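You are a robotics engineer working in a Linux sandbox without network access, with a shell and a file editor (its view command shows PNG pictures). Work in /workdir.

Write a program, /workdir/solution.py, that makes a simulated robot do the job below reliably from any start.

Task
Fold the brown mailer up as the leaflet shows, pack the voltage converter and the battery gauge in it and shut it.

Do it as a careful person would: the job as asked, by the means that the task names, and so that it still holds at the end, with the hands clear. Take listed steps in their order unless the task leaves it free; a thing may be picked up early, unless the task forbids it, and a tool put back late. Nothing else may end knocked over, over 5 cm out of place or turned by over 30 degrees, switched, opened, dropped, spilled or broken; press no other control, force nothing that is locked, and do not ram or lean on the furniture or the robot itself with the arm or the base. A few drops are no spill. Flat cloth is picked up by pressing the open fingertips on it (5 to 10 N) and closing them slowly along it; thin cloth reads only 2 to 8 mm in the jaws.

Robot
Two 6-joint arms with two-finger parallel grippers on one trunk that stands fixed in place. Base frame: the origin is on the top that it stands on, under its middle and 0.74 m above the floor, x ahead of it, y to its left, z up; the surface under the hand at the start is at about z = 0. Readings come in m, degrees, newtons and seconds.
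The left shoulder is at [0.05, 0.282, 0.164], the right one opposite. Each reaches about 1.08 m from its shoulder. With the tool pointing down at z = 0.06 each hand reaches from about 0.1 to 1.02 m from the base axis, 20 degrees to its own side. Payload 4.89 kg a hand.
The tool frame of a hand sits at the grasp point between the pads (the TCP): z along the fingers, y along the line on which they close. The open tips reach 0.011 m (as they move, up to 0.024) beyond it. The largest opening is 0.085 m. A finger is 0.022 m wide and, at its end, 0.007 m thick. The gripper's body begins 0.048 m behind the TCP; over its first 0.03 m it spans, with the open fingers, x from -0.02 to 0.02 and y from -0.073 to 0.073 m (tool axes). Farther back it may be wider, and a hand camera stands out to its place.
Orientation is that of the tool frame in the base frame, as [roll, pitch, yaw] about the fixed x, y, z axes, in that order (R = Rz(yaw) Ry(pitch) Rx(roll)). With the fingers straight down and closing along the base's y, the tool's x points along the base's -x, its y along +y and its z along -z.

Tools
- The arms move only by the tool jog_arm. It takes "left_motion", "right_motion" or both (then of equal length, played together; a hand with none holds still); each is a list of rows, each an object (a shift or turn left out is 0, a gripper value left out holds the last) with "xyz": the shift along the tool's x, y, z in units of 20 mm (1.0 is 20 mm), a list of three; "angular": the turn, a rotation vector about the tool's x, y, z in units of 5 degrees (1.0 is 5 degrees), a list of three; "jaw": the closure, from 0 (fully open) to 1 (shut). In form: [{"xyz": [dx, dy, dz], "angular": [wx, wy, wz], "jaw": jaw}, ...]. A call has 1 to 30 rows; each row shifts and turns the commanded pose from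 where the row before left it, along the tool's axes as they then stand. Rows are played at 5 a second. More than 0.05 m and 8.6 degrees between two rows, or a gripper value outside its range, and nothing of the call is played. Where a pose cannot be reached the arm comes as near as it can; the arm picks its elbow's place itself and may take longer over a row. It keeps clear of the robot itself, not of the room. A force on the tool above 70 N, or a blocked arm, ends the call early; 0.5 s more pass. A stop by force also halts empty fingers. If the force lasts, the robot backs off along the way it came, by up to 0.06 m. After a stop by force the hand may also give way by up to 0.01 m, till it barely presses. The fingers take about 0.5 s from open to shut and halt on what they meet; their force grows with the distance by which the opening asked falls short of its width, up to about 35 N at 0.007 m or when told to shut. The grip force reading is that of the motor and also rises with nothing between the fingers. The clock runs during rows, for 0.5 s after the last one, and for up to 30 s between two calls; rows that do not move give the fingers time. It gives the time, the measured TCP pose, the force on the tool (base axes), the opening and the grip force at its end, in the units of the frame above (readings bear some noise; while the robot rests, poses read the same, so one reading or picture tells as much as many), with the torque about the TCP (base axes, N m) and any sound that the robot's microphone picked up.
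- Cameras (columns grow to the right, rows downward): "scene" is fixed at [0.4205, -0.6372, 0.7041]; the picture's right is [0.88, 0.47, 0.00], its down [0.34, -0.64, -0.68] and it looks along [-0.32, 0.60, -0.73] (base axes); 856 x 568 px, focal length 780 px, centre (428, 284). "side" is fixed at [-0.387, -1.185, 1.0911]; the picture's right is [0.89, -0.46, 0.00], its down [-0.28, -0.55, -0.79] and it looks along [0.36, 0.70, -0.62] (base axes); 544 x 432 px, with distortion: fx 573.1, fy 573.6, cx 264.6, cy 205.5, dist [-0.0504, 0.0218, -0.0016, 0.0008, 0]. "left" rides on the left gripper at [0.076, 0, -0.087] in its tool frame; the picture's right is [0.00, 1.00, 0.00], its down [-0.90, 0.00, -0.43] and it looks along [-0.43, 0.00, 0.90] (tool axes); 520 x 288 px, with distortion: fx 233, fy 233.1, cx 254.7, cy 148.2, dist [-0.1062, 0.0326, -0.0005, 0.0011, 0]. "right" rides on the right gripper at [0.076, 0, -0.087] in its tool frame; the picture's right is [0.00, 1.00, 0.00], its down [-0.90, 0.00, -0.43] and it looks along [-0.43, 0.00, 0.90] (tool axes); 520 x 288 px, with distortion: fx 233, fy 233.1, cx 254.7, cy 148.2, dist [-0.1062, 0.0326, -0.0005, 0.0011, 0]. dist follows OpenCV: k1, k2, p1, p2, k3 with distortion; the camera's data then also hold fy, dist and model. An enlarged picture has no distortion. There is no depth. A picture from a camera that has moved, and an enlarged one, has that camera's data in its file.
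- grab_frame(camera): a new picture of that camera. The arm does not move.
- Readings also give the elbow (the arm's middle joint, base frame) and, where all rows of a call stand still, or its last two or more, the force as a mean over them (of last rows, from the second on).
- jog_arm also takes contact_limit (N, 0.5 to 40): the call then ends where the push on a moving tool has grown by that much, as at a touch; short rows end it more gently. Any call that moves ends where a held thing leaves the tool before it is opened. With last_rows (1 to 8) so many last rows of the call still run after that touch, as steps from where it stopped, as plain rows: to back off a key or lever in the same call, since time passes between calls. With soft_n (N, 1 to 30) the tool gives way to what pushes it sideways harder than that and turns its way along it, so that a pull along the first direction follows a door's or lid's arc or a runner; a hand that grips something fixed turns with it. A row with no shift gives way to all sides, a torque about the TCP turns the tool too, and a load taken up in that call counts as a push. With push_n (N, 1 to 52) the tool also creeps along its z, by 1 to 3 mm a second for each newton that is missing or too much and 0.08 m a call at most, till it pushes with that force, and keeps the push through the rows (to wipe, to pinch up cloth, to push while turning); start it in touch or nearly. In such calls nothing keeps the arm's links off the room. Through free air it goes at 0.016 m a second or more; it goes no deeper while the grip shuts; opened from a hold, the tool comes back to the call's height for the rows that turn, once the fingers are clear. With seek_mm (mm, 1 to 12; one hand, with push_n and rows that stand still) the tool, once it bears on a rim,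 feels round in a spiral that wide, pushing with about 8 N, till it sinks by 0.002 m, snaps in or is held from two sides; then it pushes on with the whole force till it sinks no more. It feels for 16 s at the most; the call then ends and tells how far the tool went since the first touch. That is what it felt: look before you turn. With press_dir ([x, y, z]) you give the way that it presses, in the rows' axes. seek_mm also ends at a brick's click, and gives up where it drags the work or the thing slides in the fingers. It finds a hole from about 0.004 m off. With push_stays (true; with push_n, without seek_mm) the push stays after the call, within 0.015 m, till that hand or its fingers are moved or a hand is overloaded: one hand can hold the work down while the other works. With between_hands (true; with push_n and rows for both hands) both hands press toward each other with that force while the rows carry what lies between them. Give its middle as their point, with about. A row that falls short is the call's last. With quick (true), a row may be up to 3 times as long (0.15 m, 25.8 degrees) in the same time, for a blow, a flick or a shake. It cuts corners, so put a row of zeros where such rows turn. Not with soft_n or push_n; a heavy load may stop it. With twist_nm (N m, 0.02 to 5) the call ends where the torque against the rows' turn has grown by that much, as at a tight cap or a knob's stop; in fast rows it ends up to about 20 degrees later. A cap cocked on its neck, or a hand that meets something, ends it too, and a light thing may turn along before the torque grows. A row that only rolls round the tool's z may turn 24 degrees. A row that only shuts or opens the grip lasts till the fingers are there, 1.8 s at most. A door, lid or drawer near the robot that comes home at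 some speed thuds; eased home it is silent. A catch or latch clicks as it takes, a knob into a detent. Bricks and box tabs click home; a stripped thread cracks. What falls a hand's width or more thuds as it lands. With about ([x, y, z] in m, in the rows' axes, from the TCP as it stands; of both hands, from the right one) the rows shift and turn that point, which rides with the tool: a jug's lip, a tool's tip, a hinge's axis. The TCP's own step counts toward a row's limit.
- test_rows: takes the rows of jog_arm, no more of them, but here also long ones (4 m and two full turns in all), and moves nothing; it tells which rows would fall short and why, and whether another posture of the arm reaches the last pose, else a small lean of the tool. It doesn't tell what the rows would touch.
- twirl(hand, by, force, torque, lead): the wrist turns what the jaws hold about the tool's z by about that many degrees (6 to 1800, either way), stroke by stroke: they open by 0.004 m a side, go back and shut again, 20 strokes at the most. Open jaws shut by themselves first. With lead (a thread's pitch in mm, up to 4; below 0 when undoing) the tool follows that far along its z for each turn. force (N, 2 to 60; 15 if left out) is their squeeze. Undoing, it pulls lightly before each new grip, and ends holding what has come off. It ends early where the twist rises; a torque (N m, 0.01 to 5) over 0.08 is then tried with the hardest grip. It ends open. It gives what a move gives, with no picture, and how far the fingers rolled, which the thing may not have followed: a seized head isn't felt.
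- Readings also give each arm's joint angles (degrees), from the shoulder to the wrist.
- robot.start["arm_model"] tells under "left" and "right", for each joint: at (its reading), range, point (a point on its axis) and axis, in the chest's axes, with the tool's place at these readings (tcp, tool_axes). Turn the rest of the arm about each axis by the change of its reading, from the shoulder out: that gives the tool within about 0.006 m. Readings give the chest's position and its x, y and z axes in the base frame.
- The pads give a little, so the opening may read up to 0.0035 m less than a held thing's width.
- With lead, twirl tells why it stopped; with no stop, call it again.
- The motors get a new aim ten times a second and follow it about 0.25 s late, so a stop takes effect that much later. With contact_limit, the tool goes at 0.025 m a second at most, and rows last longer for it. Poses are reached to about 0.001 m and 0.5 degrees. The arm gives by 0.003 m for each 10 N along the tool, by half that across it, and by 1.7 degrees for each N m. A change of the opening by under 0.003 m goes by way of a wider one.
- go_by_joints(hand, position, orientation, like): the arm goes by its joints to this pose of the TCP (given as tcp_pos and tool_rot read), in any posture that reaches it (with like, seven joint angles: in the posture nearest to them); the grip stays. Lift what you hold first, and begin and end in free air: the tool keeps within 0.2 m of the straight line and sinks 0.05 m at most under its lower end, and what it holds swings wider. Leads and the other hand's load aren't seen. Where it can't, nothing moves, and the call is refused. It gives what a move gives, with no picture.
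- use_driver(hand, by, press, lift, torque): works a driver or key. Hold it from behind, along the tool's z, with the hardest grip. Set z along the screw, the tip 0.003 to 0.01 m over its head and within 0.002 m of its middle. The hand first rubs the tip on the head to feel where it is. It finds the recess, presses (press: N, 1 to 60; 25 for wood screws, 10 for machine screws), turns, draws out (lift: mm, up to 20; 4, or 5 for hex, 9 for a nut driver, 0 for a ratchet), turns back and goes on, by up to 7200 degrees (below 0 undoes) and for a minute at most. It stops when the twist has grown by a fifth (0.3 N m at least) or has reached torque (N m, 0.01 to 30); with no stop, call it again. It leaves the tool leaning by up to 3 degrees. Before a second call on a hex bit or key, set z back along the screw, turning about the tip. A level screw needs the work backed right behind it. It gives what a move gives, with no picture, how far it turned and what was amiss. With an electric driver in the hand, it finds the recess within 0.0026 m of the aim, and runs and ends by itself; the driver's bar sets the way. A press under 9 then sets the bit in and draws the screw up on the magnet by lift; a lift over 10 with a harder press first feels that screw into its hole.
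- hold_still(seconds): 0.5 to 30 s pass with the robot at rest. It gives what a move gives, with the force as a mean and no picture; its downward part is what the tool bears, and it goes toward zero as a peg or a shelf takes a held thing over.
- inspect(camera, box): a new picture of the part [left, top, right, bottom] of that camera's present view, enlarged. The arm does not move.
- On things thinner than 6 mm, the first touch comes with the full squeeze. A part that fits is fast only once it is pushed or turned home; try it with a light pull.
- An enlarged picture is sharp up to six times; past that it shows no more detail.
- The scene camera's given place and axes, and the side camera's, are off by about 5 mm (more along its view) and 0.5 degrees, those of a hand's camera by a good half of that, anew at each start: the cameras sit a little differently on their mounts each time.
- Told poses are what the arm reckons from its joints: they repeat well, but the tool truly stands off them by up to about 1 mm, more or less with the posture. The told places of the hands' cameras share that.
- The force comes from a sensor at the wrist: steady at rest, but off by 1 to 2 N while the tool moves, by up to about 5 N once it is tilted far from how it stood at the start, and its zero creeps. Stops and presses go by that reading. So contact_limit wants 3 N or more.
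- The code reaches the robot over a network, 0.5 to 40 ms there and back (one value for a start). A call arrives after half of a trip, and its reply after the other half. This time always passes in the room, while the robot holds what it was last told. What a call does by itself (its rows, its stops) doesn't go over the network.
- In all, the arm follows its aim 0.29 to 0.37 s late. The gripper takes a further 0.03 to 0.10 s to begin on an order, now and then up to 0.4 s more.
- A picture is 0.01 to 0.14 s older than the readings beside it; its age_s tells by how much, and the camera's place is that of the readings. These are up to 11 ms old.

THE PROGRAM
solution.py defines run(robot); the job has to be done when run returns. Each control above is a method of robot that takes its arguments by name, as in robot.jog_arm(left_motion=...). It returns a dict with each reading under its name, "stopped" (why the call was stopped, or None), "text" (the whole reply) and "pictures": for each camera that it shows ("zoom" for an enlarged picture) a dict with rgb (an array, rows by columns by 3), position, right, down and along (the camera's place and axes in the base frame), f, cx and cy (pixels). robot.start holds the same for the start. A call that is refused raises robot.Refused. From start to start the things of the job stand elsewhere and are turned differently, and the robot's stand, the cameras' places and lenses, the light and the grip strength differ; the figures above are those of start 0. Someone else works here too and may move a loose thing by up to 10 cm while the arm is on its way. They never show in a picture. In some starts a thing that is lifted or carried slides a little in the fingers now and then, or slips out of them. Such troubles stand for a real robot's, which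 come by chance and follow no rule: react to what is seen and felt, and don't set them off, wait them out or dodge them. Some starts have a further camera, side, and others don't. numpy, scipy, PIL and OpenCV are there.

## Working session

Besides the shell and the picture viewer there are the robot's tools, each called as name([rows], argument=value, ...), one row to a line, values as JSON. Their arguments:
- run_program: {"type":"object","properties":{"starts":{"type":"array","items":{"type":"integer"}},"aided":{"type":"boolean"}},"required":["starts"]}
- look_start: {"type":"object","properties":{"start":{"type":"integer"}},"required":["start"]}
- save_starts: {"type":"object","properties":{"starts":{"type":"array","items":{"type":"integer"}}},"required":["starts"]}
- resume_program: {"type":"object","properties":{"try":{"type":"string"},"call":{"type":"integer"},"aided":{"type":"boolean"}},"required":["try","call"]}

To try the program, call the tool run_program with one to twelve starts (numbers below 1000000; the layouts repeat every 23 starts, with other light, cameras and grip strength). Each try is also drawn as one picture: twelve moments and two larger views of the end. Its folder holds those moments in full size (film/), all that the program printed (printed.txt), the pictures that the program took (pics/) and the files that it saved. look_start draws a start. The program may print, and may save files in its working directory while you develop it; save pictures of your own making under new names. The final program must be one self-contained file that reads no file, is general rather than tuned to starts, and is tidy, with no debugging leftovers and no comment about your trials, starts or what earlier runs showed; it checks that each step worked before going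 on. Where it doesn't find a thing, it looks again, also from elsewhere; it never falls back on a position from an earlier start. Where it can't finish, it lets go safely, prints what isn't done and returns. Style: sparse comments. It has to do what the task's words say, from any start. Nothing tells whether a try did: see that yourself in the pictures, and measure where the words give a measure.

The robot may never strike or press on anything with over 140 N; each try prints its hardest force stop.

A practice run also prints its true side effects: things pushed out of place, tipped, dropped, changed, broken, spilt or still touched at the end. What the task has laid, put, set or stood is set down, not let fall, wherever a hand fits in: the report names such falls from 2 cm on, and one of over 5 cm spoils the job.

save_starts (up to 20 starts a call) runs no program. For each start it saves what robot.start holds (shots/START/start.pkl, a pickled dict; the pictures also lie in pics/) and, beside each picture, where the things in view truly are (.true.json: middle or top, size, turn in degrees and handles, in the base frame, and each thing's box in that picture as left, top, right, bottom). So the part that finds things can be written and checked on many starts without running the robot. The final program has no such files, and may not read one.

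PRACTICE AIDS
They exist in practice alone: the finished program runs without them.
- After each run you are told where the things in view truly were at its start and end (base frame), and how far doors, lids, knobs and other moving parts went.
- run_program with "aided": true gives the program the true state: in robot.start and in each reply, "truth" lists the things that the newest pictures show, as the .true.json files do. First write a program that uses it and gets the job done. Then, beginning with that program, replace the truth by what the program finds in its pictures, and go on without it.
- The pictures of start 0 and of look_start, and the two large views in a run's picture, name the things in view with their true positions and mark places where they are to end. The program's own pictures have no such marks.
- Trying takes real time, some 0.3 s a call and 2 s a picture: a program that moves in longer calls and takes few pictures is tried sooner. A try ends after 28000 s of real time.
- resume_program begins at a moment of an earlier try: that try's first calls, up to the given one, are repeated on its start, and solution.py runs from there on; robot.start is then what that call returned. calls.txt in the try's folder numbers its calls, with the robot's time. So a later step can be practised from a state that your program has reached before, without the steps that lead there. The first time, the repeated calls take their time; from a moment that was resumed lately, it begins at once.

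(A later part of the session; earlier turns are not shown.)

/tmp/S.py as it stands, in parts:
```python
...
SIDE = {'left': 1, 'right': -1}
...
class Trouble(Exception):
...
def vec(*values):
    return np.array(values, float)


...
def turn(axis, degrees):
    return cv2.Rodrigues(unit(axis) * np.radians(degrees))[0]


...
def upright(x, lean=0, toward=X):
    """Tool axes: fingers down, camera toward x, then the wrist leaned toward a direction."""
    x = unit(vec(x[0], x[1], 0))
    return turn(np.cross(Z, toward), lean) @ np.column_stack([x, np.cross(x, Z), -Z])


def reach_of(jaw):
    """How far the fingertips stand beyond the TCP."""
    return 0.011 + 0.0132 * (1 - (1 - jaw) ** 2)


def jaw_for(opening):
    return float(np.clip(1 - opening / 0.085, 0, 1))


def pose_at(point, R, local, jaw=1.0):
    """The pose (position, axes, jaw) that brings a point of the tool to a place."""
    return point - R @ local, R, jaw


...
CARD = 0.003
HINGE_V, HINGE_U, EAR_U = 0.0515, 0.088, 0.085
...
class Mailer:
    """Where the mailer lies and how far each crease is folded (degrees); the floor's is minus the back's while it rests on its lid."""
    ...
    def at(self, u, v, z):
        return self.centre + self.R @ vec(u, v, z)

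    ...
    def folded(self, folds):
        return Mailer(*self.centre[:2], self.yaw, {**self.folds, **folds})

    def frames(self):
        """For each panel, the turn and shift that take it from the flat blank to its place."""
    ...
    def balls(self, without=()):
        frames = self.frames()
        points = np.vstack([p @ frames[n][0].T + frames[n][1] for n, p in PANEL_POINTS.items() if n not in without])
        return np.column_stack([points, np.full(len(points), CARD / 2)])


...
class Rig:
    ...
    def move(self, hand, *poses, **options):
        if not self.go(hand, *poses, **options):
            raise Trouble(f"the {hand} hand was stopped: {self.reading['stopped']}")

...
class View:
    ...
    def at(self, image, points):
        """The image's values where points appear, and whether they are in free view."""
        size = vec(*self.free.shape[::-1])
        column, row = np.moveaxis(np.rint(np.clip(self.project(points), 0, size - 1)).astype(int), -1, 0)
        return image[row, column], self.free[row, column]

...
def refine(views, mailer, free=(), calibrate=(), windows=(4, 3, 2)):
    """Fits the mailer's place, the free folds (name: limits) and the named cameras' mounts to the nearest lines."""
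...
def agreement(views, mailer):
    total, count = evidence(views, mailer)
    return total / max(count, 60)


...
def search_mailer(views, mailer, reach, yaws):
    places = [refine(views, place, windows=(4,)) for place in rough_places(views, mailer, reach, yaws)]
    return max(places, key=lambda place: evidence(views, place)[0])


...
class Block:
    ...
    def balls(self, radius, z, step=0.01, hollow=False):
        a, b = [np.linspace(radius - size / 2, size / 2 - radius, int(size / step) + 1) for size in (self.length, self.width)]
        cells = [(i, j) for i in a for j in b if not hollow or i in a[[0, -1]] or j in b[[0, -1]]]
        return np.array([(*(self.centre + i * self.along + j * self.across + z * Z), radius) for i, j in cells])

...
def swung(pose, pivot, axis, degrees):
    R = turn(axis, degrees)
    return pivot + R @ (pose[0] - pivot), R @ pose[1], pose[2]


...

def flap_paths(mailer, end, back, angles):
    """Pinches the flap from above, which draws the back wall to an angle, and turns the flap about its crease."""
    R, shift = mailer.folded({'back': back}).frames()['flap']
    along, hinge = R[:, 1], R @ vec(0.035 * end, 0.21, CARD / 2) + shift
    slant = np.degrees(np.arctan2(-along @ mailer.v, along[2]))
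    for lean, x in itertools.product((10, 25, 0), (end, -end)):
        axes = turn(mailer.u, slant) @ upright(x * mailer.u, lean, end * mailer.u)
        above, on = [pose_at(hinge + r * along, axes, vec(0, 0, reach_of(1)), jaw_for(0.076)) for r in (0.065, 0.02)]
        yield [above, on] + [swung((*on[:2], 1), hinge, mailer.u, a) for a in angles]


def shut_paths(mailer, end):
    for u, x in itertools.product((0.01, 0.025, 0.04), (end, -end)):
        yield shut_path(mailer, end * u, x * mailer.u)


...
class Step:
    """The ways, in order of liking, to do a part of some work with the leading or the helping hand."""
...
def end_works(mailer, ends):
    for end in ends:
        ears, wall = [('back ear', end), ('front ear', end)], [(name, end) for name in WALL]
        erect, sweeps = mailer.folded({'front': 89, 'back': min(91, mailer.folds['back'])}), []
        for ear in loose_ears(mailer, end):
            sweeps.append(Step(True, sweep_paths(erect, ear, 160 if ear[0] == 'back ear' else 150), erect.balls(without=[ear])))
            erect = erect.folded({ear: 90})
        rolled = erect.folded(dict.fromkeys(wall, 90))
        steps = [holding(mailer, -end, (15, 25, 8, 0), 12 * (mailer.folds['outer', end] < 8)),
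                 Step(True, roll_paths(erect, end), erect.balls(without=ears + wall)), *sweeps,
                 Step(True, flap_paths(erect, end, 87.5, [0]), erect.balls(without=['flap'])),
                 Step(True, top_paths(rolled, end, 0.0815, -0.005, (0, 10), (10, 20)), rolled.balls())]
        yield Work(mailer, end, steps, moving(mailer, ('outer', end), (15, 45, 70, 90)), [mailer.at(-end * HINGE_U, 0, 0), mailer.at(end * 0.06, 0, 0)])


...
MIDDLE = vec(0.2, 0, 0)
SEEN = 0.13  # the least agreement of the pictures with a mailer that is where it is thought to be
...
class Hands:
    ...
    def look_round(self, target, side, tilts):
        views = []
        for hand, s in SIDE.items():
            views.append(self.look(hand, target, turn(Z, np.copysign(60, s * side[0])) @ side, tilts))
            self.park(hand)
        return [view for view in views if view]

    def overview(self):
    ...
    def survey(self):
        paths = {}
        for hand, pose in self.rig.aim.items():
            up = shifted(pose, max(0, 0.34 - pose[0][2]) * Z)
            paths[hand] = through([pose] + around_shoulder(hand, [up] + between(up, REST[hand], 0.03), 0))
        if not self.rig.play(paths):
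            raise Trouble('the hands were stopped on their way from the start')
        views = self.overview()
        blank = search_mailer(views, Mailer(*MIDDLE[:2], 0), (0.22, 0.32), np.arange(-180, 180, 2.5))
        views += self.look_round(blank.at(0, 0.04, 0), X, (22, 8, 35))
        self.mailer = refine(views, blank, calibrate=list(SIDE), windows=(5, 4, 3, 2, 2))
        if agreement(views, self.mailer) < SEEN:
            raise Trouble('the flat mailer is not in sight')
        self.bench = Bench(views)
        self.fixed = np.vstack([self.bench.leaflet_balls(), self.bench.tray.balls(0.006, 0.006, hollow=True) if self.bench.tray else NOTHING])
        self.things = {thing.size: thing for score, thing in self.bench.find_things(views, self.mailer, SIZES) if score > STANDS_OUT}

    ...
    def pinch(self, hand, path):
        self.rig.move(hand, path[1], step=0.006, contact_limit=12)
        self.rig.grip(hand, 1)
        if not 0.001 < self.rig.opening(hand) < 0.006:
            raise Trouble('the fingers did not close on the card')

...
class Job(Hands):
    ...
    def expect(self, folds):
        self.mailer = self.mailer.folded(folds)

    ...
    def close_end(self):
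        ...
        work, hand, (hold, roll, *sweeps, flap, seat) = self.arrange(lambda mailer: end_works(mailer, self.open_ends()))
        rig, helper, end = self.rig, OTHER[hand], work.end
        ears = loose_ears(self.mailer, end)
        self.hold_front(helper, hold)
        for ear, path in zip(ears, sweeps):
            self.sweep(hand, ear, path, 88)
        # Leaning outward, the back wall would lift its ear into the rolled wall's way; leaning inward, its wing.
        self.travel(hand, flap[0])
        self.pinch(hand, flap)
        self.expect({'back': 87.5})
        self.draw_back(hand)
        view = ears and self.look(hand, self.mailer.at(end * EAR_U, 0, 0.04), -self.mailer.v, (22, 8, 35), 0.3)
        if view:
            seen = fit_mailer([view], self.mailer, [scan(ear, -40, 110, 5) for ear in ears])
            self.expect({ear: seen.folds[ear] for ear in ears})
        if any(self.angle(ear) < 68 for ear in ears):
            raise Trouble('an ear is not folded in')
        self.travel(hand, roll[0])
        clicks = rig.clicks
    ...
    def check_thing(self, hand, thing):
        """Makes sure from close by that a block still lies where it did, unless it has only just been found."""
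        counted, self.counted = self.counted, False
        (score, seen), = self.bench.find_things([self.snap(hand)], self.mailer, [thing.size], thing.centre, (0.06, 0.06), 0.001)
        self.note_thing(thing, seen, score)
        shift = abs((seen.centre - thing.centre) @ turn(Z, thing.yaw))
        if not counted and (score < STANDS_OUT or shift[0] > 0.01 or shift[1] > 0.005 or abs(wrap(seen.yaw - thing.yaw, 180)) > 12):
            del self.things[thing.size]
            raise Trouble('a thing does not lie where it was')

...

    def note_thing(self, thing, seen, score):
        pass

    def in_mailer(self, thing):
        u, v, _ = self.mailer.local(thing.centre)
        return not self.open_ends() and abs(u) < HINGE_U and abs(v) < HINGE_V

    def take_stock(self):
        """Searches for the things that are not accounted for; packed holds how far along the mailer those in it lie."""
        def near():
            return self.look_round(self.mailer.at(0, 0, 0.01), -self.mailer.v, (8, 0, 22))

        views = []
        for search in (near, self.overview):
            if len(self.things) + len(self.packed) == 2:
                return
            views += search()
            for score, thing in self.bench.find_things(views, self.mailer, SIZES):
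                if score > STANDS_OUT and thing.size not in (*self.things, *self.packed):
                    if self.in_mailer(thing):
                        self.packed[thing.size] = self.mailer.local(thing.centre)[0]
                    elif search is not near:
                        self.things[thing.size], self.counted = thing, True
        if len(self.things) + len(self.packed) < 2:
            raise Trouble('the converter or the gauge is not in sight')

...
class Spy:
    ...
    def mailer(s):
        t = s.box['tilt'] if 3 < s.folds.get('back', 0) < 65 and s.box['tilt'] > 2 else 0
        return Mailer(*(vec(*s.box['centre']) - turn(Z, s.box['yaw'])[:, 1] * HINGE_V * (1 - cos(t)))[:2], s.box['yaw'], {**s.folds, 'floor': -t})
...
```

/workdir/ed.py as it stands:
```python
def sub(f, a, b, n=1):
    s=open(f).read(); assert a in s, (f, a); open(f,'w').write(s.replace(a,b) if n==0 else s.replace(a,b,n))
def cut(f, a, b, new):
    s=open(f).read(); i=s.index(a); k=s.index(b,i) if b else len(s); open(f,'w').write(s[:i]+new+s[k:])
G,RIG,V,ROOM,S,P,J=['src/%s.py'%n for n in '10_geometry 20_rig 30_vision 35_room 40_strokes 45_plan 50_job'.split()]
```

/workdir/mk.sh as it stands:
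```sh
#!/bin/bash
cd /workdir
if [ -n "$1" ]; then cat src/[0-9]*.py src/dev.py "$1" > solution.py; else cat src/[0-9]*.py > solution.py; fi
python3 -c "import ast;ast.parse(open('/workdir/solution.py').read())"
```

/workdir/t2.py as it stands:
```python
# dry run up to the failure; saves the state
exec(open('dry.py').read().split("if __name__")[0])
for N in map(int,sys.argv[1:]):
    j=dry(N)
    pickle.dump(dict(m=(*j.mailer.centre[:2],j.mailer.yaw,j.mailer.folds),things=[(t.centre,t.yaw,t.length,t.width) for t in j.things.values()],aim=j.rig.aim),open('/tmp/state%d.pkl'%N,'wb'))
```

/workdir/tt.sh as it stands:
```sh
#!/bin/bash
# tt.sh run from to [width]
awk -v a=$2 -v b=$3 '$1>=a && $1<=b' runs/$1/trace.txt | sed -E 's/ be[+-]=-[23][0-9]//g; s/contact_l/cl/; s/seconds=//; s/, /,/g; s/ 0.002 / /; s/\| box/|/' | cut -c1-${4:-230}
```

```bash
cd /workdir; sed -n '/^\[276\]/,/^\[328\]/p' runs/060_start23/log.txt | cut -c1-200; ./tt.sh 060_start23 277 312 200 | grep -v "o85" | head -30
```

```text
[276] t=898   seen err 0.2 0.1 0.1  moved 0 1 -0 agree 0.20 | true lid=-7 fe+=-1 be+=3 w+=70 | est lid=0 fe+=17 be+=-15 w+=0
[276] t=898   plan left -1 room 12 [0, 0, 0, 0, 0, 0] cpu 22
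   [293] stop: row 8 (left hand): the force on the tool changed by as much as w
rolling the ends: the left hand was stopped: stopped in row 8 (left hand): the force on the tool changed by as much as was asked; the commanded pose now lies on the row's line, as far along as the too
[306] t=993   seen err 0.9 -0.7 0.7  moved 0 0 0 agree 0.22 | true front=80 lid=-9 fe+=-1 be+=3 w+=70 | est lid=0 fe+=9 be+=10 w+=0
[306] t=993 rolling the ends
[306] t=993   plan left -1 room 14 [0, 0, 0, 0] cpu 0
   [314] stop: row 8 (left hand): the force on the tool changed by as much as w
rolling the ends: the left hand was stopped: stopped in row 8 (left hand): the force on the tool changed by as much as was asked; the commanded pose now lies on the row's line, as far along as the too
[328] t=1054   seen err 1.0 -0.1 0.3  moved 1 0 -0 agree 0.22 | true front=81 back=82 lid=-9 fe+=-1 be+=3 w+=70 | est lid=0 be+=10 w+=0
277 905 j R=20  | r [41.4,-62.6,103.3] o30.1 F[0.7,0.3,0.1] | 0.335 -0.175 -64.0 0 lid=-7 w+=70 back=90 be+=3 front=80
279 910 j R=10 cl=12  | r [41.7,-56.0,48.8] o30.1 F[-0.1,0.5,0.4] | 0.335 -0.175 -64.0 0 lid=-7 w+=70 back=90 be+=3 front=80
280 911 j R=2  | r [41.7,-56.0,48.8] o2.9 F[0.2,0.8,1.1] | 0.335 -0.175 -64.0 0 lid=-7 w+=70 back=89 be+=3 front=84
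281 912 j R=1  | r [41.5,-52.1,49.1] o2.9 F[-0.6,-0.1,0.4] | 0.335 -0.175 -64.0 0 lid=-7 w+=70 back=88 be+=3 front=89
282 918 j L=25  | l [-125.7,102.2,36.3] o0.0 F[1.1,-3.1,1.5] | r [41.6,-51.9,49.2] o2.9 F[-0.3,0.1,0.6] | 0.335 -0.175 -64.0 0 lid=-7 w+=70 back=88 be+=3 front=89
283 919 j L=1  | l [-126.2,99.5,37.9] o0.0 F[1.3,-3.1,1.1] | r [41.6,-51.9,49.1] o2.9 F[-0.5,-0.8,0.6] | 0.335 -0.175 -64.0 0 lid=-7 w+=70 back=88 be+=3 front=89
284 926 j L=30  | l [-65.7,11.1,46.5] o0.0 F[0.3,-1.7,0.8] | r [41.3,-52.7,49.2] o2.9 F[1.5,1.0,0.1] | 0.336 -0.175 -64.0 0 lid=-7 w+=70 back=84 be-=145 be+=3 front=89
285 926 j L=1  | l [-60.6,16.4,45.7] o0.0 F[0.6,-2.1,1.6] | r [41.2,-52.6,49.2] o2.9 F[1.3,0.9,0.2] | 0.336 -0.175 -64.0 0 lid=-7 w+=70 back=82 be-=154 be+=3 front=89
286 931 h 4  | l [-60.9,16.9,45.7] o0.0 F[0.6,-1.7,1.0] | r [41.2,-52.6,49.2] o2.9 F[0.7,1.1,0.7] | 0.336 -0.175 -64.0 0 lid=-7 w+=70 back=80 be-=153 be+=3 front=89
287 934 j L=14  | l [-133.5,13.8,57.3] o0.0 F[1.6,-2.4,1.3] | r [41.7,-51.9,49.1] o2.9 F[-0.1,0.8,0.3] | 0.335 -0.175 -64.0 0 lid=-7 w+=70 back=80 be-=89 be+=3 front=89
288 938 j L=15  | l [-130.3,-88.1,54.9] o0.0 F[0.7,-1.6,1.2] | r [41.6,-51.9,49.1] o2.9 F[-0.4,0.2,0.4] | 0.335 -0.175 -64.0 0 lid=-7 w+=70 back=80 be-=89 be+=3 front=89
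289 943 j L=20  | l [-63.5,-26.1,55.5] o0.0 F[-0.5,-0.1,0.8] | r [41.7,-52.0,49.1] o2.9 F[1.0,0.3,-0.1] | 0.335 -0.175 -64.0 0 lid=-7 w+=70 back=80 be-=88 be+=3 front=89 fe-=152
290 948 h 4  | l [-63.4,-26.0,55.4] o0.0 F[-0.2,-0.0,0.6] | r [41.7,-51.9,49.1] o2.9 F[0.9,0.0,0.4] | 0.335 -0.175 -64.0 0 lid=-7 w+=70 back=80 be-=88 be+=3 front=89 fe-=151
291 950 j L=9  | l [-129.3,-21.2,65.5] o0.0 F[0.7,-1.2,0.6] | r [41.6,-51.9,49.1] o2.9 F[0.1,-0.0,0.2] | 0.335 -0.175 -64.0 0 lid=-7 w+=70 back=80 be-=88 be+=3 front=89 fe-=88
292 955 j L=19  | l [-39.8,63.0,248.7] o76.9 F[0.6,-1.4,0.5] | r [41.7,-51.8,49.1] o2.9 F[-0.0,0.4,0.2] | 0.335 -0.175 -64.0 0 lid=-7 w+=70 back=80 be-=88 be+=3 front=89 fe-=88
293 958 j L=8 cl=12 STOP | l [-39.3,61.6,214.9] o76.9 F[-0.3,-0.3,3.1] | r [41.7,-52.0,49.2] o2.9 F[1.3,-1.5,0.4] | 0.335 -0.175 -64.0 0 flap=-2 lid=-10 w+=70 back=82 be-=88 be+=3 front=89 fe-=88
294 959 j R=2  | l [-39.3,61.0,215.1] o77.2 F[-0.4,-0.3,4.0] | r [41.7,-52.0,49.1] o30.1 F[-0.1,-0.5,-0.2] | 0.335 -0.175 -64.0 0 flap=-2 lid=-10 w+=70 back=82 be-=88 be+=3 front=80 fe-=88
295 960 j R=3  | l [-39.2,61.0,215.1] o77.2 F[-0.1,-0.5,4.0] | r [55.5,-53.4,102.2] o30.1 F[-0.4,-0.5,-0.1] | 0.335 -0.175 -64.0 0 flap=-2 lid=-10 w+=70 back=82 be-=88 be+=3 front=80 fe-=88
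296 966 j L=24  | r [55.5,-53.2,102.1] o30.1 F[0.1,0.2,0.3] | 0.335 -0.175 -64.0 0 flap=-2 lid=-9 w+=70 back=81 be-=88 be+=3 front=80 fe-=88
297 967 j L=1  | r [55.5,-53.2,102.1] o30.1 F[0.4,0.5,0.1] | 0.335 -0.175 -64.0 0 flap=-2 lid=-9 w+=70 back=81 be-=88 be+=3 front=80 fe-=88
298 972 j R=20  | 0.335 -0.175 -64.0 0 lid=-9 w+=70 back=81 be-=88 be+=3 front=80 fe-=88
299 978 j L=24  | l [-109.0,-43.1,278.2] o84.4 F[0.8,-1.3,1.1] | 0.335 -0.175 -64.0 0 lid=-9 w+=70 back=81 be-=88 be+=3 front=80 fe-=88
301 983 j L=24  | 0.335 -0.175 -64.0 0 lid=-9 w+=70 back=81 be-=88 be+=3 front=80 fe-=88
302 984 j L=1  | 0.335 -0.175 -64.0 0 lid=-9 w+=70 back=81 be-=88 be+=3 front=80 fe-=88
306 993 j R=16  | 0.335 -0.175 -64.0 0 lid=-9 w+=70 back=81 be-=88 be+=3 front=80 fe-=88
307 1003 j R=20  | r [42.4,-62.2,103.0] o29.5 F[0.5,0.6,0.3] | 0.335 -0.175 -64.0 0 lid=-9 w+=70 back=81 be-=88 be+=3 front=80 fe-=88
309 1007 j R=10 cl=12  | r [42.9,-55.7,47.7] o29.5 F[-0.4,0.1,0.5] | 0.335 -0.175 -64.0 0 lid=-9 w+=70 back=81 be-=88 be+=3 front=80 fe-=88
310 1009 j R=2  | r [42.4,-55.6,47.7] o2.9 F[0.0,-0.1,0.6] | 0.334 -0.175 -63.0 0 lid=-9 w+=70 back=81 be-=88 be+=3 front=85 fe-=88
311 1010 j R=1  | r [42.5,-51.8,47.8] o2.9 F[-0.8,0.8,0.4] | 0.334 -0.175 -63.0 0 lid=-9 w+=70 back=81 be-=88 be+=3 front=89 fe-=88
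312 1015 j L=24  | l [-39.7,59.3,248.4] o76.0 F[0.1,-1.2,0.3] | r [42.2,-52.5,47.7] o2.9 F[-0.2,0.8,0.6] | 0.335 -0.175 -63.0 0 lid=-9 w+=70 back=81 be-=88 be+=3 front=89 fe-=88
```

```bash
cd /workdir; python3 - <<'E'
import glob,re
out=[]
for p in sorted(glob.glob('runs/0[56][05]*/trace.txt')):
    L=open(p).read().split('\n'); row=[]
    for a,l in zip(L,L[1:]):
        if 'contact_l=12' in l and re.search(r', (19|20|21)\d\.\d\] o7[5-7]',l):
            g=lambda k:(re.search(r' %s=(-?\d+)'%k,a) or [0,'0'])[1]
            row.append('%s/%s%s'%(g('back'),g('lid'),'!'*('STOP' in l)))
    if row: out.append(p[5:-10]+' '+' '.join(row))
print('; '.join(out))
E
grep -n "def scan" -A6 src/30_vision.py; grep -n "^def fit_mailer" -A32 src/30_vision.py;  grep -n "^def find_mailer" -A16 src/30_vision.py
```

```text
055_start1 82/0 87/0 91/8; 055_start13 83/0 86/0 82/10; 055_start14 84/0 87/0 90/0; 055_start2 83/0 87/0; 055_start3 82/0 87/0 87/0; 055_start5 80/0 85/0 85/0; 055_start6 81/0 86/0 91/0; 055_start9 82/0 86/0 91/9; 060_start23 92/-8 80/-7! 81/-9! 82/-9! 81/-9!; 060_start27 83/0 88/0 91/6; 060_start30 82/0 88/0 88/0 91/10; 060_start31 80/0 86/0 91/9; 060_start33 83/0 86/0 91/10; 060_start34 83/0 87/0 90/10; 060_start35 83/0 87/0 82/12
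232:def scan(name, *limits):
233-    return [{name: angle} for angle in np.arange(*limits)]
234-
235-
236-def fit_mailer(views, expected, scans):
237-    """Refits the mailer near its place; each scan lists folds of which one holds. What is hidden stays as expected."""
238-    def merit(trial):
236:def fit_mailer(views, expected, scans):
237-    """Refits the mailer near its place; each scan lists folds of which one holds. What is hidden stays as expected."""
238-    def merit(trial):
239-        return evidence(views, trial)[0] - sum(min(3, 0.1 * abs(trial.folds[name] - expected.folds[name])) for name in angles)
240-
241-    rolled, mailer = sum(expected.folds['outer', end] > 80 for end in (1, -1)), expected
242-    slack = [scan('back', 81, 92, 2)] if rolled else [scan(name, 60, 101, 3) for name in ('back', 'front') if expected.folds[name] > 55]
243-    if rolled == 2 and expected.folds['lid'] < 30:
244-        slack.append(scan('lid', -3, 19, 3))
245-    scans = [trials for trials in slack if not any(set(trials[0]) & set(other[0]) for other in scans)] + list(scans)
246-    angles = {name: [expected.folds[name], *(trial[name] for trial in trials)] for trials in scans for name in trials[0]}
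247-    for windows in (5, 3, 2), (2, 2):
248-        for trials in scans:
249-            mailer = max(mailer, *map(mailer.folded, trials), key=merit)
250-        free = {name: (min(values) - 1, max(values) + 1) for name, values in angles.items() if mailer.folds[name]}
251-        mailer = refine(views, mailer, free, windows=windows)
252-    return mailer
253-
254-
255-def search_mailer(views, mailer, reach, yaws):
256-    places = [refine(views, place, windows=(4,)) for place in rough_places(views, mailer, reach, yaws)]
257-    return max(places, key=lambda place: evidence(views, place)[0])
258-
259-
260-def find_mailer(views, mailer, scans=(), swing=45):
261-    """Fits the mailer where it was and, in case it has been moved, where else it seems to be; returns the better."""
262-    near = fit_mailer(views, mailer, scans)
263-    other = search_mailer(views, near, (0.125, 0.125), np.arange(-swing, swing + 1, 3))
264-    if other.near(near, 0.003, 2):
265-        return near
266-    far = fit_mailer(views, mailer.moved(*other.centre[:2], other.yaw), scans)
267-    better = evidence(views, far)[0] > 1.1 * evidence(views, near)[0] and agreement(views, far) > agreement(views, near)
268-    return far if better else near
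260:def find_mailer(views, mailer, scans=(), swing=45):
261-    """Fits the mailer where it was and, in case it has been moved, where else it seems to be; returns the better."""
262-    near = fit_mailer(views, mailer, scans)
263-    other = search_mailer(views, near, (0.125, 0.125), np.arange(-swing, swing + 1, 3))
264-    if other.near(near, 0.003, 2):
265-        return near
266-    far = fit_mailer(views, mailer.moved(*other.centre[:2], other.yaw), scans)
267-    better = evidence(views, far)[0] > 1.1 * evidence(views, near)[0] and agreement(views, far) > agreement(views, near)
268-    return far if better else near
```

```bash
cd /workdir; export OMP_NUM_THREADS=1; cat > /tmp/q.py <<'E'
from ed import *
cut(S,"def flap_paths(","def shut_paths",'''def flap_paths(mailer, end, back, angles):
    """Pinches the flap from above, draws the back wall to an angle, and turns the flap about its crease."""
    R, shift = mailer.frames()['flap']
    along, hinge = R[:, 1], R @ vec(0.035 * end, 0.21, CARD / 2) + shift
    slant = np.degrees(np.arctan2(-along @ mailer.v, along[2]))
    for lean, x in itertools.product((10, 25, 0), (end, -end)):
        axes = turn(mailer.u, slant) @ upright(x * mailer.u, lean, end * mailer.u)
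        above, on = [pose_at(hinge + r * along, axes, vec(0, 0, reach_of(1)), jaw_for(0.076)) for r in (0.065, 0.02)]
        turned = [swung((*on[:2], 1), hinge, mailer.u, a) for a in angles]
        yield [above, on] + [swung(pose, mailer.at(0, HINGE_V, CARD / 2), mailer.u, back - mailer.folds['back']) for pose in turned]


''')
sub(P,"Step(True, flap_paths(erect, end, 87.5, [0]), erect.balls(without=['flap'])),","Step(True, flap_paths(erect.folded({'back': 85}), end, 87.5, [0]), erect.balls(without=['flap'])),")
sub(J,"""        self.pinch(hand, flap)
        self.expect({'back': 87.5})""","""        self.pinch(hand, flap)
        rig.move(hand, flap[2])
        self.expect({'back': 87.5})""")
cut(J,"        views = self.overview()\n        blank","        self.bench = Bench",'''        for side in (X, Y, -Y):
            views = self.overview()
            blank = search_mailer(views, Mailer(*MIDDLE[:2], 0), (0.22, 0.32), np.arange(-180, 180, 2.5))
            views += self.look_round(blank.at(0, 0.04, 0), side, (22, 8, 35))
            self.mailer = refine(views, blank, calibrate=list(SIDE), windows=(5, 4, 3, 2, 2))
            if agreement(views, self.mailer) >= SEEN:
                break
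        else:
            raise Trouble('the flat mailer is not in sight')
''')
sub(J,"        self.note_thing(thing, seen, score)\n","")
cut(J,"    def note_thing","    def in_mailer","")
cut('e.py',"    def note_thing","    def take_stock","")
E
PYTHONPATH=. python3 /tmp/q.py; ./mk.sh e0.py; cp solution.py /tmp/S.py; cp -r src old/src_v3; (python3 t2.py 21 > /tmp/dry_a.txt 2>&1 &); timeout 200 python3 t2.py 22; sleep 15; cat /tmp/dry_a.txt; ./mk.sh e.py
(for i in $(seq 1 20); do sleep 120; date; top -bn1 | head -14 | tail -8 | cut -c1-110; done > /tmp/top.txt 2>&1 &)
```

```text
22 (15,-10,94) | clpl [l (26,30)] | prwa L019 | fowa R-15 | crwa ->l(27,-4,139) L-20 | fowa ->l(26,-6,194) L-18 | roen ->l(28,-0,229) L-17.2.1.0.0.0.0 ->l(28,7,299) R+12.4.0.0.0.0.6 | papa L04 [l (30,5)] L06 [l (27,9)] | bewi R+16 ->l(29,2,289) L-16 | befl L-14 | shli R+7 R+15 cpu 88 t 1046
21 (10,-16,107) | clpl | prwa L019 | fowa L+7 | crwa ->r(22,-20,17) L+20 | fowa ->r(21,-12,2) L+11 | roen ->l(27,-18,92) L+18.0.1.0.0.0.0 ->l(24,-1,227) L-17.0.0.0.0.0.0 | papa L06 [l (23,-3)] L04 [l (27,1)] | bewi L-16 ->l(22,1,267) R+16 | befl R+14 | shli R+7 R+12 cpu 92 t 1125
```

run_program(starts=[46,62,41,38,40,42], aided=true)

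```text
start 46: the program ran to its end; ended at 1695 s after 561 calls; force stops 0; side effects: none; picture: runs/065_start46/film.png
truly, at the start (base frame, m): brown mailer middle [0.148, 0.132, 0.002], turned -64.0 degrees; voltage converter middle [0.207, -0.283, 0.012], turned 102.0 degrees; brown mailer inside top [0.151, 0.133, 0.003], turned -64.0 degrees; battery gauge middle [0.107, -0.103, 0.009], turned 23.0 degrees; mailer leaflet middle [0.51, 0.003, 0.133], turned -88.0 degrees; brown mailer tuck flap middle [0.36, 0.235, 0.002], turned to -0.0 degrees (shut 90.0, open 0.0); brown mailer right lid wing middle [0.335, 0.113, 0.002], turned to 0.0 degrees (shut 90.0, open 0.0); brown mailer lid middle [0.292, 0.202, 0.002], turned to -0.0 degrees (shut 90.0, open 0.0); brown mailer right back ear middle [0.266, 0.07, 0.002], turned to 0.0 degrees (shut 90.0, open 0.0); brown mailer left lid wing middle [0.249, 0.29, 0.002], turned to 0.0 degrees (shut 90.0, open 0.0); brown mailer back wall middle [0.221, 0.167, 0.002], turned to -0.0 degrees (shut 90.0, open 0.0); brown mailer left back ear middle [0.172, 0.263, 0.002], turned to 0.0 degrees (shut 90.0, open 0.0)
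truly, at the end (base frame, m): brown mailer middle [0.258, -0.037, 0.002], turned 102.0 degrees; voltage converter middle [0.262, -0.068, 0.011], turned 9.0 degrees; brown mailer inside top [0.254, -0.038, 0.003], turned 102.0 degrees; battery gauge middle [0.247, -0.012, 0.012], turned 13.0 degrees
truly, parts that move: brown mailer tuck flap turns from 90 (shut) to 0 (open) degrees: -0 at the start, -0.5 to 123.4 on the way, 88.4 at the end; brown mailer right lid wing turns from 90 (shut) to 0 (open) degrees: 0 at the start, 0 to 155.7 on the way, 89.7 at the end; brown mailer lid turns from 90 (shut) to 0 (open) degrees: -0 at the start, -4.2 to 91.4 on the way, 91.2 at the end; brown mailer right back ear turns from 90 (shut) to 0 (open) degrees: 0 at the start, -51.9 to 157.6 on the way, 89.5 at the end; brown mailer left lid wing turns from 90 (shut) to 0 (open) degrees: 0 at the start, 0 to 156.2 on the way, 89.8 at the end; brown mailer back wall turns from 90 (shut) to 0 (open) degrees: -0 at the start, -0 to 154.3 on the way, 91.3 at the end; brown mailer left back ear turns from 90 (shut) to 0 (open) degrees: 0 at the start, -51.9 to 154.4 on the way, 89.5 at the end; brown mailer left outer wall turns from 90 (shut) to 0 (open) degrees: -0 at the start, -0.2 to 90.4 on the way, 89.6 at the end
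DONE

start 62: the program ran to its end; ended at 782 s after 230 calls; force stops 0; side effects: none; picture: runs/065_start62/film.png
truly, at the start (base frame, m): brown mailer middle [0.14, 0.082, 0.002], turned -101.0 degrees; voltage converter middle [0.01, -0.227, 0.008], turned 84.0 degrees; brown mailer inside top [0.144, 0.082, 0.003], turned -101.0 degrees; battery gauge middle [0.012, -0.129, 0.009], turned 178.0 degrees; mailer leaflet middle [0.496, 0.099, 0.134], turned -88.0 degrees; brown mailer tuck flap middle [0.372, 0.036, 0.002], turned to -0.1 degrees (shut 90.0, open 0.0); brown mailer lid middle [0.297, 0.051, 0.002], turned to 0.0 degrees (shut 90.0, open 0.0); brown mailer left lid wing middle [0.317, 0.148, 0.002], turned to 0.0 degrees (shut 90.0, open 0.0); brown mailer right lid wing middle [0.278, -0.045, 0.002], turned to -0.0 degrees (shut 90.0, open 0.0); brown mailer back wall middle [0.22, 0.067, 0.002], turned to 0.0 degrees (shut 90.0, open 0.0); brown mailer left back ear middle [0.239, 0.172, 0.002], turned to 0.0 degrees (shut 90.0, open 0.0); brown mailer right back ear middle [0.197, -0.038, 0.002], turned to -0.0 degrees (shut 90.0, open 0.0); blue parts tray middle [0.191, -0.259, 0.006], turned -59.0 degrees; brown mailer left outer wall middle [0.163, 0.198, 0.002], turned to 0.0 degrees (shut 90.0, open 0.0); brown mailer left wall top middle [0.169, 0.23, 0.002], turned to 0.0 degrees (shut 90.0, open 0.0); brown mailer left inner wall middle [0.176, 0.262, 0.002], turned to 0.0 degrees (shut 90.0, open 0.0)
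truly, at the end (base frame, m): brown mailer middle [0.123, 0.109, 0.02], turned -88.0 degrees; voltage converter middle [0.01, -0.227, 0.008], turned 84.0 degrees; brown mailer inside top [0.127, 0.109, 0.02], turned -88.0 degrees; battery gauge middle [0.3, -0.321, 0.009], turned 45.0 degrees; mailer leaflet middle [0.487, 0.151, 0.134], turned -100.0 degrees
truly, parts that move: brown mailer tuck flap turns from 90 (shut) to 0 (open) degrees: -0.1 at the start, -0.2 to -0.1 on the way, -0.2 at the end; brown mailer lid turns from 90 (shut) to 0 (open) degrees: 0 at the start, 0 to 0.4 on the way, 0.2 at the end; brown mailer left lid wing turns from 90 (shut) to 0 (open) degrees: 0 at the start, 0 to 0 on the way, 0 at the end; brown mailer right lid wing turns from 90 (shut) to 0 (open) degrees: -0 at the start, -0 to 0.7 on the way, 0.7 at the end; brown mailer back wall turns from 90 (shut) to 0 (open) degrees: 0 at the start, -0.1 to 54.1 on the way, 20 at the end; brown mailer left back ear turns from 90 (shut) to 0 (open) degrees: 0 at the start, 0 to 0.1 on the way, 0.1 at the end; brown mailer right back ear turns from 90 (shut) to 0 (open) degrees: -0 at the start, -0 to 0.6 on the way, 0.6 at the end; brown mailer left outer wall turns from 90 (shut) to 0 (open) degrees: 0 at the start, 0 to 0.1 on the way, 0.1 at the end
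FAIL RuntimeError('the hands find no room to work')

start 41: the program ran to its end; ended at 2290 s after 704 calls; force stops 0; side effects: none; picture: runs/065_start41/film.png
truly, at the start (base frame, m): brown mailer middle [0.142, 0.106, 0.002], turned -101.0 degrees; voltage converter middle [0.237, -0.194, 0.012], turned -164.0 degrees; brown mailer inside top [0.146, 0.105, 0.003], turned -101.0 degrees; battery gauge middle [0.009, -0.203, 0.009], turned -95.0 degrees; mailer leaflet middle [0.511, 0.023, 0.134], turned -85.0 degrees; brown mailer tuck flap middle [0.374, 0.06, 0.002], turned to -0.1 degrees (shut 90.0, open 0.0); brown mailer left lid wing middle [0.319, 0.171, 0.002], turned to 0.0 degrees (shut 90.0, open 0.0); brown mailer lid middle [0.299, 0.074, 0.002], turned to 0.0 degrees (shut 90.0, open 0.0); blue parts tray middle [0.253, -0.218, 0.006], turned -97.0 degrees; brown mailer left back ear middle [0.241, 0.196, 0.002], turned to 0.0 degrees (shut 90.0, open 0.0)
truly, at the end (base frame, m): brown mailer middle [0.236, 0.018, 0.002], turned 122.0 degrees; voltage converter middle [0.208, 0.043, 0.011], turned -145.0 degrees; brown mailer inside top [0.233, 0.015, 0.003], turned 122.0 degrees; battery gauge middle [0.244, -0.004, 0.012], turned -148.0 degrees
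truly, parts that move: brown mailer tuck flap turns from 90 (shut) to 0 (open) degrees: -0.1 at the start, -0.1 to 123.6 on the way, 88.3 at the end; brown mailer left lid wing turns from 90 (shut) to 0 (open) degrees: 0 at the start, 0 to 153.4 on the way, 89 at the end; brown mailer lid turns from 90 (shut) to 0 (open) degrees: 0 at the start, -4.3 to 91.4 on the way, 91.2 at the end; brown mailer left back ear turns from 90 (shut) to 0 (open) degrees: 0 at the start, -56.7 to 155.1 on the way, 89.5 at the end; brown mailer left outer wall turns from 90 (shut) to 0 (open) degrees: 0 at the start, -0.1 to 90.5 on the way, 89.5 at the end; brown mailer left wall top turns from 90 (shut) to 0 (open) degrees: 0 at the start, 0 to 91.3 on the way, 86 at the end; brown mailer left inner wall turns from 90 (shut) to 0 (open) degrees: 0 at the start, 0 to 110.3 on the way, 93.2 at the end; brown mailer back wall turns from 90 (shut) to 0 (open) degrees: 0 at the start, -0.1 to 155.7 on the way, 91.3 at the end
DONE

start 38: the program ran to its end; ended at 1486 s after 506 calls; force stops 0; side effects: none; picture: runs/065_start38/film.png
truly, at the start (base frame, m): brown mailer middle [0.185, -0.074, 0.002], turned 110.0 degrees; voltage converter middle [0.024, 0.2, 0.008], turned -1.0 degrees; brown mailer inside top [0.181, -0.075, 0.003], turned 110.0 degrees; battery gauge middle [0.12, 0.155, 0.01], turned 77.0 degrees; brown mailer left front ear middle [0.296, -0.148, 0.002], turned to -0.0 degrees (shut 90.0, open 0.0); brown mailer front wall middle [0.261, -0.047, 0.002], turned to 0.0 degrees (shut 90.0, open 0.0); brown mailer left inner wall middle [0.247, -0.246, 0.002], turned to 0.0 degrees (shut 90.0, open 0.0); brown mailer left wall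 top middle [0.236, -0.216, 0.002], turned to 0.0 degrees (shut 90.0, open 0.0); brown mailer left outer wall middle [0.225, -0.185, 0.002], turned to -0.0 degrees (shut 90.0, open 0.0)
truly, at the end (base frame, m): brown mailer middle [0.258, 0.0, 0.002], turned -60.0 degrees; voltage converter middle [0.271, 0.448, 0.008], turned 135.0 degrees; brown mailer inside top [0.261, 0.002, 0.003], turned -60.0 degrees; battery gauge middle [0.284, 0.299, 0.009], turned 151.0 degrees
truly, parts that move: brown mailer left front ear turns from 90 (shut) to 0 (open) degrees: -0 at the start, -0.4 to 152.1 on the way, 89.4 at the end; brown mailer front wall turns from 90 (shut) to 0 (open) degrees: 0 at the start, 0 to 134.4 on the way, 88.8 at the end; brown mailer left inner wall turns from 90 (shut) to 0 (open) degrees: 0 at the start, 0 to 111.3 on the way, 97.8 at the end; brown mailer left wall top turns from 90 (shut) to 0 (open) degrees: 0 at the start, 0 to 81.6 on the way, 81.4 at the end; brown mailer left outer wall turns from 90 (shut) to 0 (open) degrees: -0 at the start, -2 to 90 on the way, 89.6 at the end; brown mailer right front ear turns from 90 (shut) to 0 (open) degrees: -0 at the start, -0.4 to 152.9 on the way, 89.4 at the end; brown mailer right inner wall turns from 90 (shut) to 0 (open) degrees: -0 at the start, -0 to 110.2 on the way, 92 at the end; brown mailer right wall top turns from 90 (shut) to 0 (open) degrees: -0 at the start, -0.1 to 87.4 on the way, 87.3 at the end
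FAIL RuntimeError('the converter or the gauge is not in sight')

start 40: the program ran to its end; ended at 1761 s after 574 calls; force stops 0; side effects: none; picture: runs/065_start40/film.png
truly, at the start (base frame, m): brown mailer middle [0.144, -0.143, 0.002], turned 92.0 degrees; voltage converter middle [0.128, 0.215, 0.012], turned 54.0 degrees; brown mailer inside top [0.14, -0.143, 0.003], turned 92.0 degrees; battery gauge middle [0.265, 0.185, 0.009], turned -56.0 degrees; brown mailer left front ear middle [0.226, -0.248, 0.002], turned to -0.0 degrees (shut 90.0, open 0.0)
truly, at the end (base frame, m): brown mailer middle [0.291, 0.057, 0.002], turned 76.0 degrees; voltage converter middle [0.276, 0.032, 0.011], turned 165.0 degrees; brown mailer inside top [0.287, 0.058, 0.003], turned 76.0 degrees; battery gauge middle [0.293, 0.086, 0.012], turned -15.0 degrees
truly, parts that move: brown mailer left front ear turns from 90 (shut) to 0 (open) degrees: -0 at the start, -1.1 to 155.4 on the way, 89.4 at the end; brown mailer right inner wall turns from 90 (shut) to 0 (open) degrees: -0 at the start, -0 to 110.2 on the way, 96.6 at the end; brown mailer right wall top turns from 90 (shut) to 0 (open) degrees: -0 at the start, -0 to 84.4 on the way, 82.7 at the end; brown mailer right front ear turns from 90 (shut) to 0 (open) degrees: 0 at the start, -1.1 to 153.2 on the way, 89.4 at the end; brown mailer right outer wall turns from 90 (shut) to 0 (open) degrees: 0 at the start, -0.7 to 90.4 on the way, 89.6 at the end; brown mailer front wall turns from 90 (shut) to 0 (open) degrees: 0 at the start, 0 to 134.9 on the way, 89.1 at the end; brown mailer right back ear turns from 90 (shut) to 0 (open) degrees: 0 at the start, -51.4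 to 155 on the way, 89.5 at the end; brown mailer right lid wing turns from 90 (shut) to 0 (open) degrees: 0.1 at the start, 0.1 to 156.2 on the way, 90.1 at the end
DONE

start 42: the program ran to its end; ended at 1657 s after 565 calls; force stops 0; side effects: none; picture: runs/065_start42/film.png
truly, at the start (base frame, m): brown mailer middle [0.156, -0.109, 0.002], turned 118.0 degrees; voltage converter middle [0.021, 0.136, 0.012], turned -110.0 degrees; brown mailer inside top [0.153, -0.111, 0.003], turned 118.0 degrees; battery gauge middle [0.241, 0.177, 0.009], turned -138.0 degrees
truly, at the end (base frame, m): brown mailer middle [0.193, -0.021, 0.002], turned -87.0 degrees; voltage converter middle [0.198, 0.01, 0.011], turned 177.0 degrees; brown mailer inside top [0.197, -0.021, 0.003], turned -87.0 degrees; battery gauge middle [0.198, -0.051, 0.012], turned 2.0 degrees
truly, parts that move: brown mailer right front ear turns from 90 (shut) to 0 (open) degrees: -0 at the start, -0.7 to 149.6 on the way, 89.5 at the end; brown mailer right inner wall turns from 90 (shut) to 0 (open) degrees: -0 at the start, -0.7 to 109.8 on the way, 97.4 at the end; brown mailer right wall top turns from 90 (shut) to 0 (open) degrees: -0 at the start, -0.9 to 82.4 on the way, 81.8 at the end; brown mailer right outer wall turns from 90 (shut) to 0 (open) degrees: -0 at the start, -0.1 to 90.4 on the way, 89.6 at the end; brown mailer front wall turns from 90 (shut) to 0 (open) degrees: 0 at the start, 0 to 134.6 on the way, 90 at the end; brown mailer left front ear turns from 90 (shut) to 0 (open) degrees: -0 at the start, -0.7 to 153.9 on the way, 89.4 at the end; brown mailer left outer wall turns from 90 (shut) to 0 (open) degrees: -0 at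 the start, -0.2 to 90.4 on the way, 89.5 at the end; brown mailer left wall top turns from 90 (shut) to 0 (open) degrees: -0 at the start, -0 to 94.3 on the way, 93.5 at the end
DONE
```

```bash
cd /workdir; head -30 /tmp/top.txt; for s in 62 38; do echo "== $s"; ./lg.sh 065_start$s 0 170; done
```

```text
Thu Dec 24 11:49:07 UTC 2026
  PID USER      PR  NI    VIRT    RES    SHR S  %CPU  %MEM     TIME+ COMMAND
12649 agent     20   0  724172 303276  61640 R  72.5   7.4   0:10.83 python3.13
12669 agent     20   0  714468 291848  59304 R  72.5   7.2   0:07.42 python3.13
12673 agent     20   0  753944 332908  60876 R  53.2   8.2   0:10.37 python3.13
12686 agent     20   0   18904  15180   8796 S   4.8   0.4   0:00.18 python3.13
    1 root      10 -10   73800  20092  10076 S   0.0   0.5   3:06.23 process_a+
    2 root      20   0       0      0      0 S   0.0   0.0   0:00.01 kthreadd
    3 root      20   0       0      0      0 S   0.0   0.0   0:00.00 pool_work+
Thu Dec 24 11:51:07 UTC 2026
  PID USER      PR  NI    VIRT    RES    SHR S  %CPU  %MEM     TIME+ COMMAND
12689 agent     20   0  725432 304576  61544 R 104.1   7.5   0:36.24 python3.13
12665 agent     20   0  725432 304500  61740 S  19.8   7.5   0:14.83 python3.13
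    1 root      10 -10   73796  20132  10076 S   0.0   0.5   3:06.88 process_a+
    2 root      20   0       0      0      0 S   0.0   0.0   0:00.01 kthreadd
    3 root      20   0       0      0      0 S   0.0   0.0   0:00.00 pool_work+
    4 root       0 -20       0      0      0 I   0.0   0.0   0:00.00 kworker/R+
    5 root       0 -20       0      0      0 I   0.0   0.0   0:00.00 kworker/R+
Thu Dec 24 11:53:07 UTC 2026
  PID USER      PR  NI    VIRT    RES    SHR S  %CPU  %MEM     TIME+ COMMAND
12689 agent     20   0  734792 313944  61544 R  97.2   7.7   1:47.59 python3.13
12649 agent     20   0  734816 314124  61852 R  43.7   7.7   0:24.76 python3.13
12646 agent     20   0   18848  15192   8772 S   4.9   0.4   0:00.56 python3.13
12710 agent     20   0    8484   5588   3328 R   4.9   0.1   0:00.01 top
    1 root      10 -10   74276  20596  10076 S   0.0   0.5   3:07.46 process_a+
    2 root      20   0       0      0      0 S   0.0   0.0   0:00.01 kthreadd
    3 root      20   0       0      0      0 S   0.0   0.0   0:00.00 pool_work+
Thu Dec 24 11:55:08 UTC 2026
  PID USER      PR  NI    VIRT    RES    SHR S  %CPU  %MEM     TIME+ COMMAND
12689 agent     20   0  734792 313948  61544 R 103.7   7.7   3:09.31 python3.13
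== 62
[23] survey err 0.2 -0.2 -0.2 agree 0.27 leaf [0.4 0.09 2. ] [-0.05 0.626] things 2 ; [37] slide
[60] seen err 0.8 -0.5 0.1 moved 6 -40 15 agree 0.32 | true | est ; [60] slide ; [72] P l0 r5 0,0 ; [104] P l1 r3 60,8 ; [130] slide ; [161] P l-1 r10 0,48
folding the back wall: the hands find no room to work
[213] seen err 0.8 0.1 0.5 moved 1 -0 0 agree 0.30 | true front=76 | est front=83
folding the back wall: the hands find no room to work
logged:2095 < do:1940 < do:2097 < run:2103
[230] FAIL RuntimeError('the hands find no room to work') floor=-20 front=76 back=20
== 38
[23] survey err 0.5 -1.9 -0.3 agree 0.24 leaf [ -0.11 0.05 172. ] [-0.35 0.35] things 2 ; [36] P l0 r19 1,0 ; [68] P l-1 r20 60,3 ; [90] slide ; [103] P r-1 r18 0,48 ; [130] slide ; [147] P r-1 r20 0,20 ; [174] slide ; [193] P l-1 r18 0,1,0,0,0,0 ; [247] slide ; [263] P r1 r18 4,0,0,0,0,6
[318] ["left hand OOR: row 28 (row 28: the arm would meet the robot's body; short by 0.014 m and 0.0 degrees)"]
left [0.0419, 0.1984, 0.1047] [-168.3, 29.4, 9.0] elbow [-0.1, 0.5361, 0.5401]
right [0.4604, -0.4695, 0.38] [-179.9, 0.0, 179.7] elbow [-0.034, -0.3649, 0.5748]
packing: a hand cannot reach its place ; [350] slide ; [367] P l0 r7 2
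packing: the fingers did not close on the thing
packing: the converter or the gauge is not in sight
logged:2095 < do:1940 < do:2097 < run:2103
[506] FAIL RuntimeError('the converter or the gauge is not in sight') front=89 back=87 o+=90 fe+=89 be+=89 o-=90 fe-=89 be-=89
```

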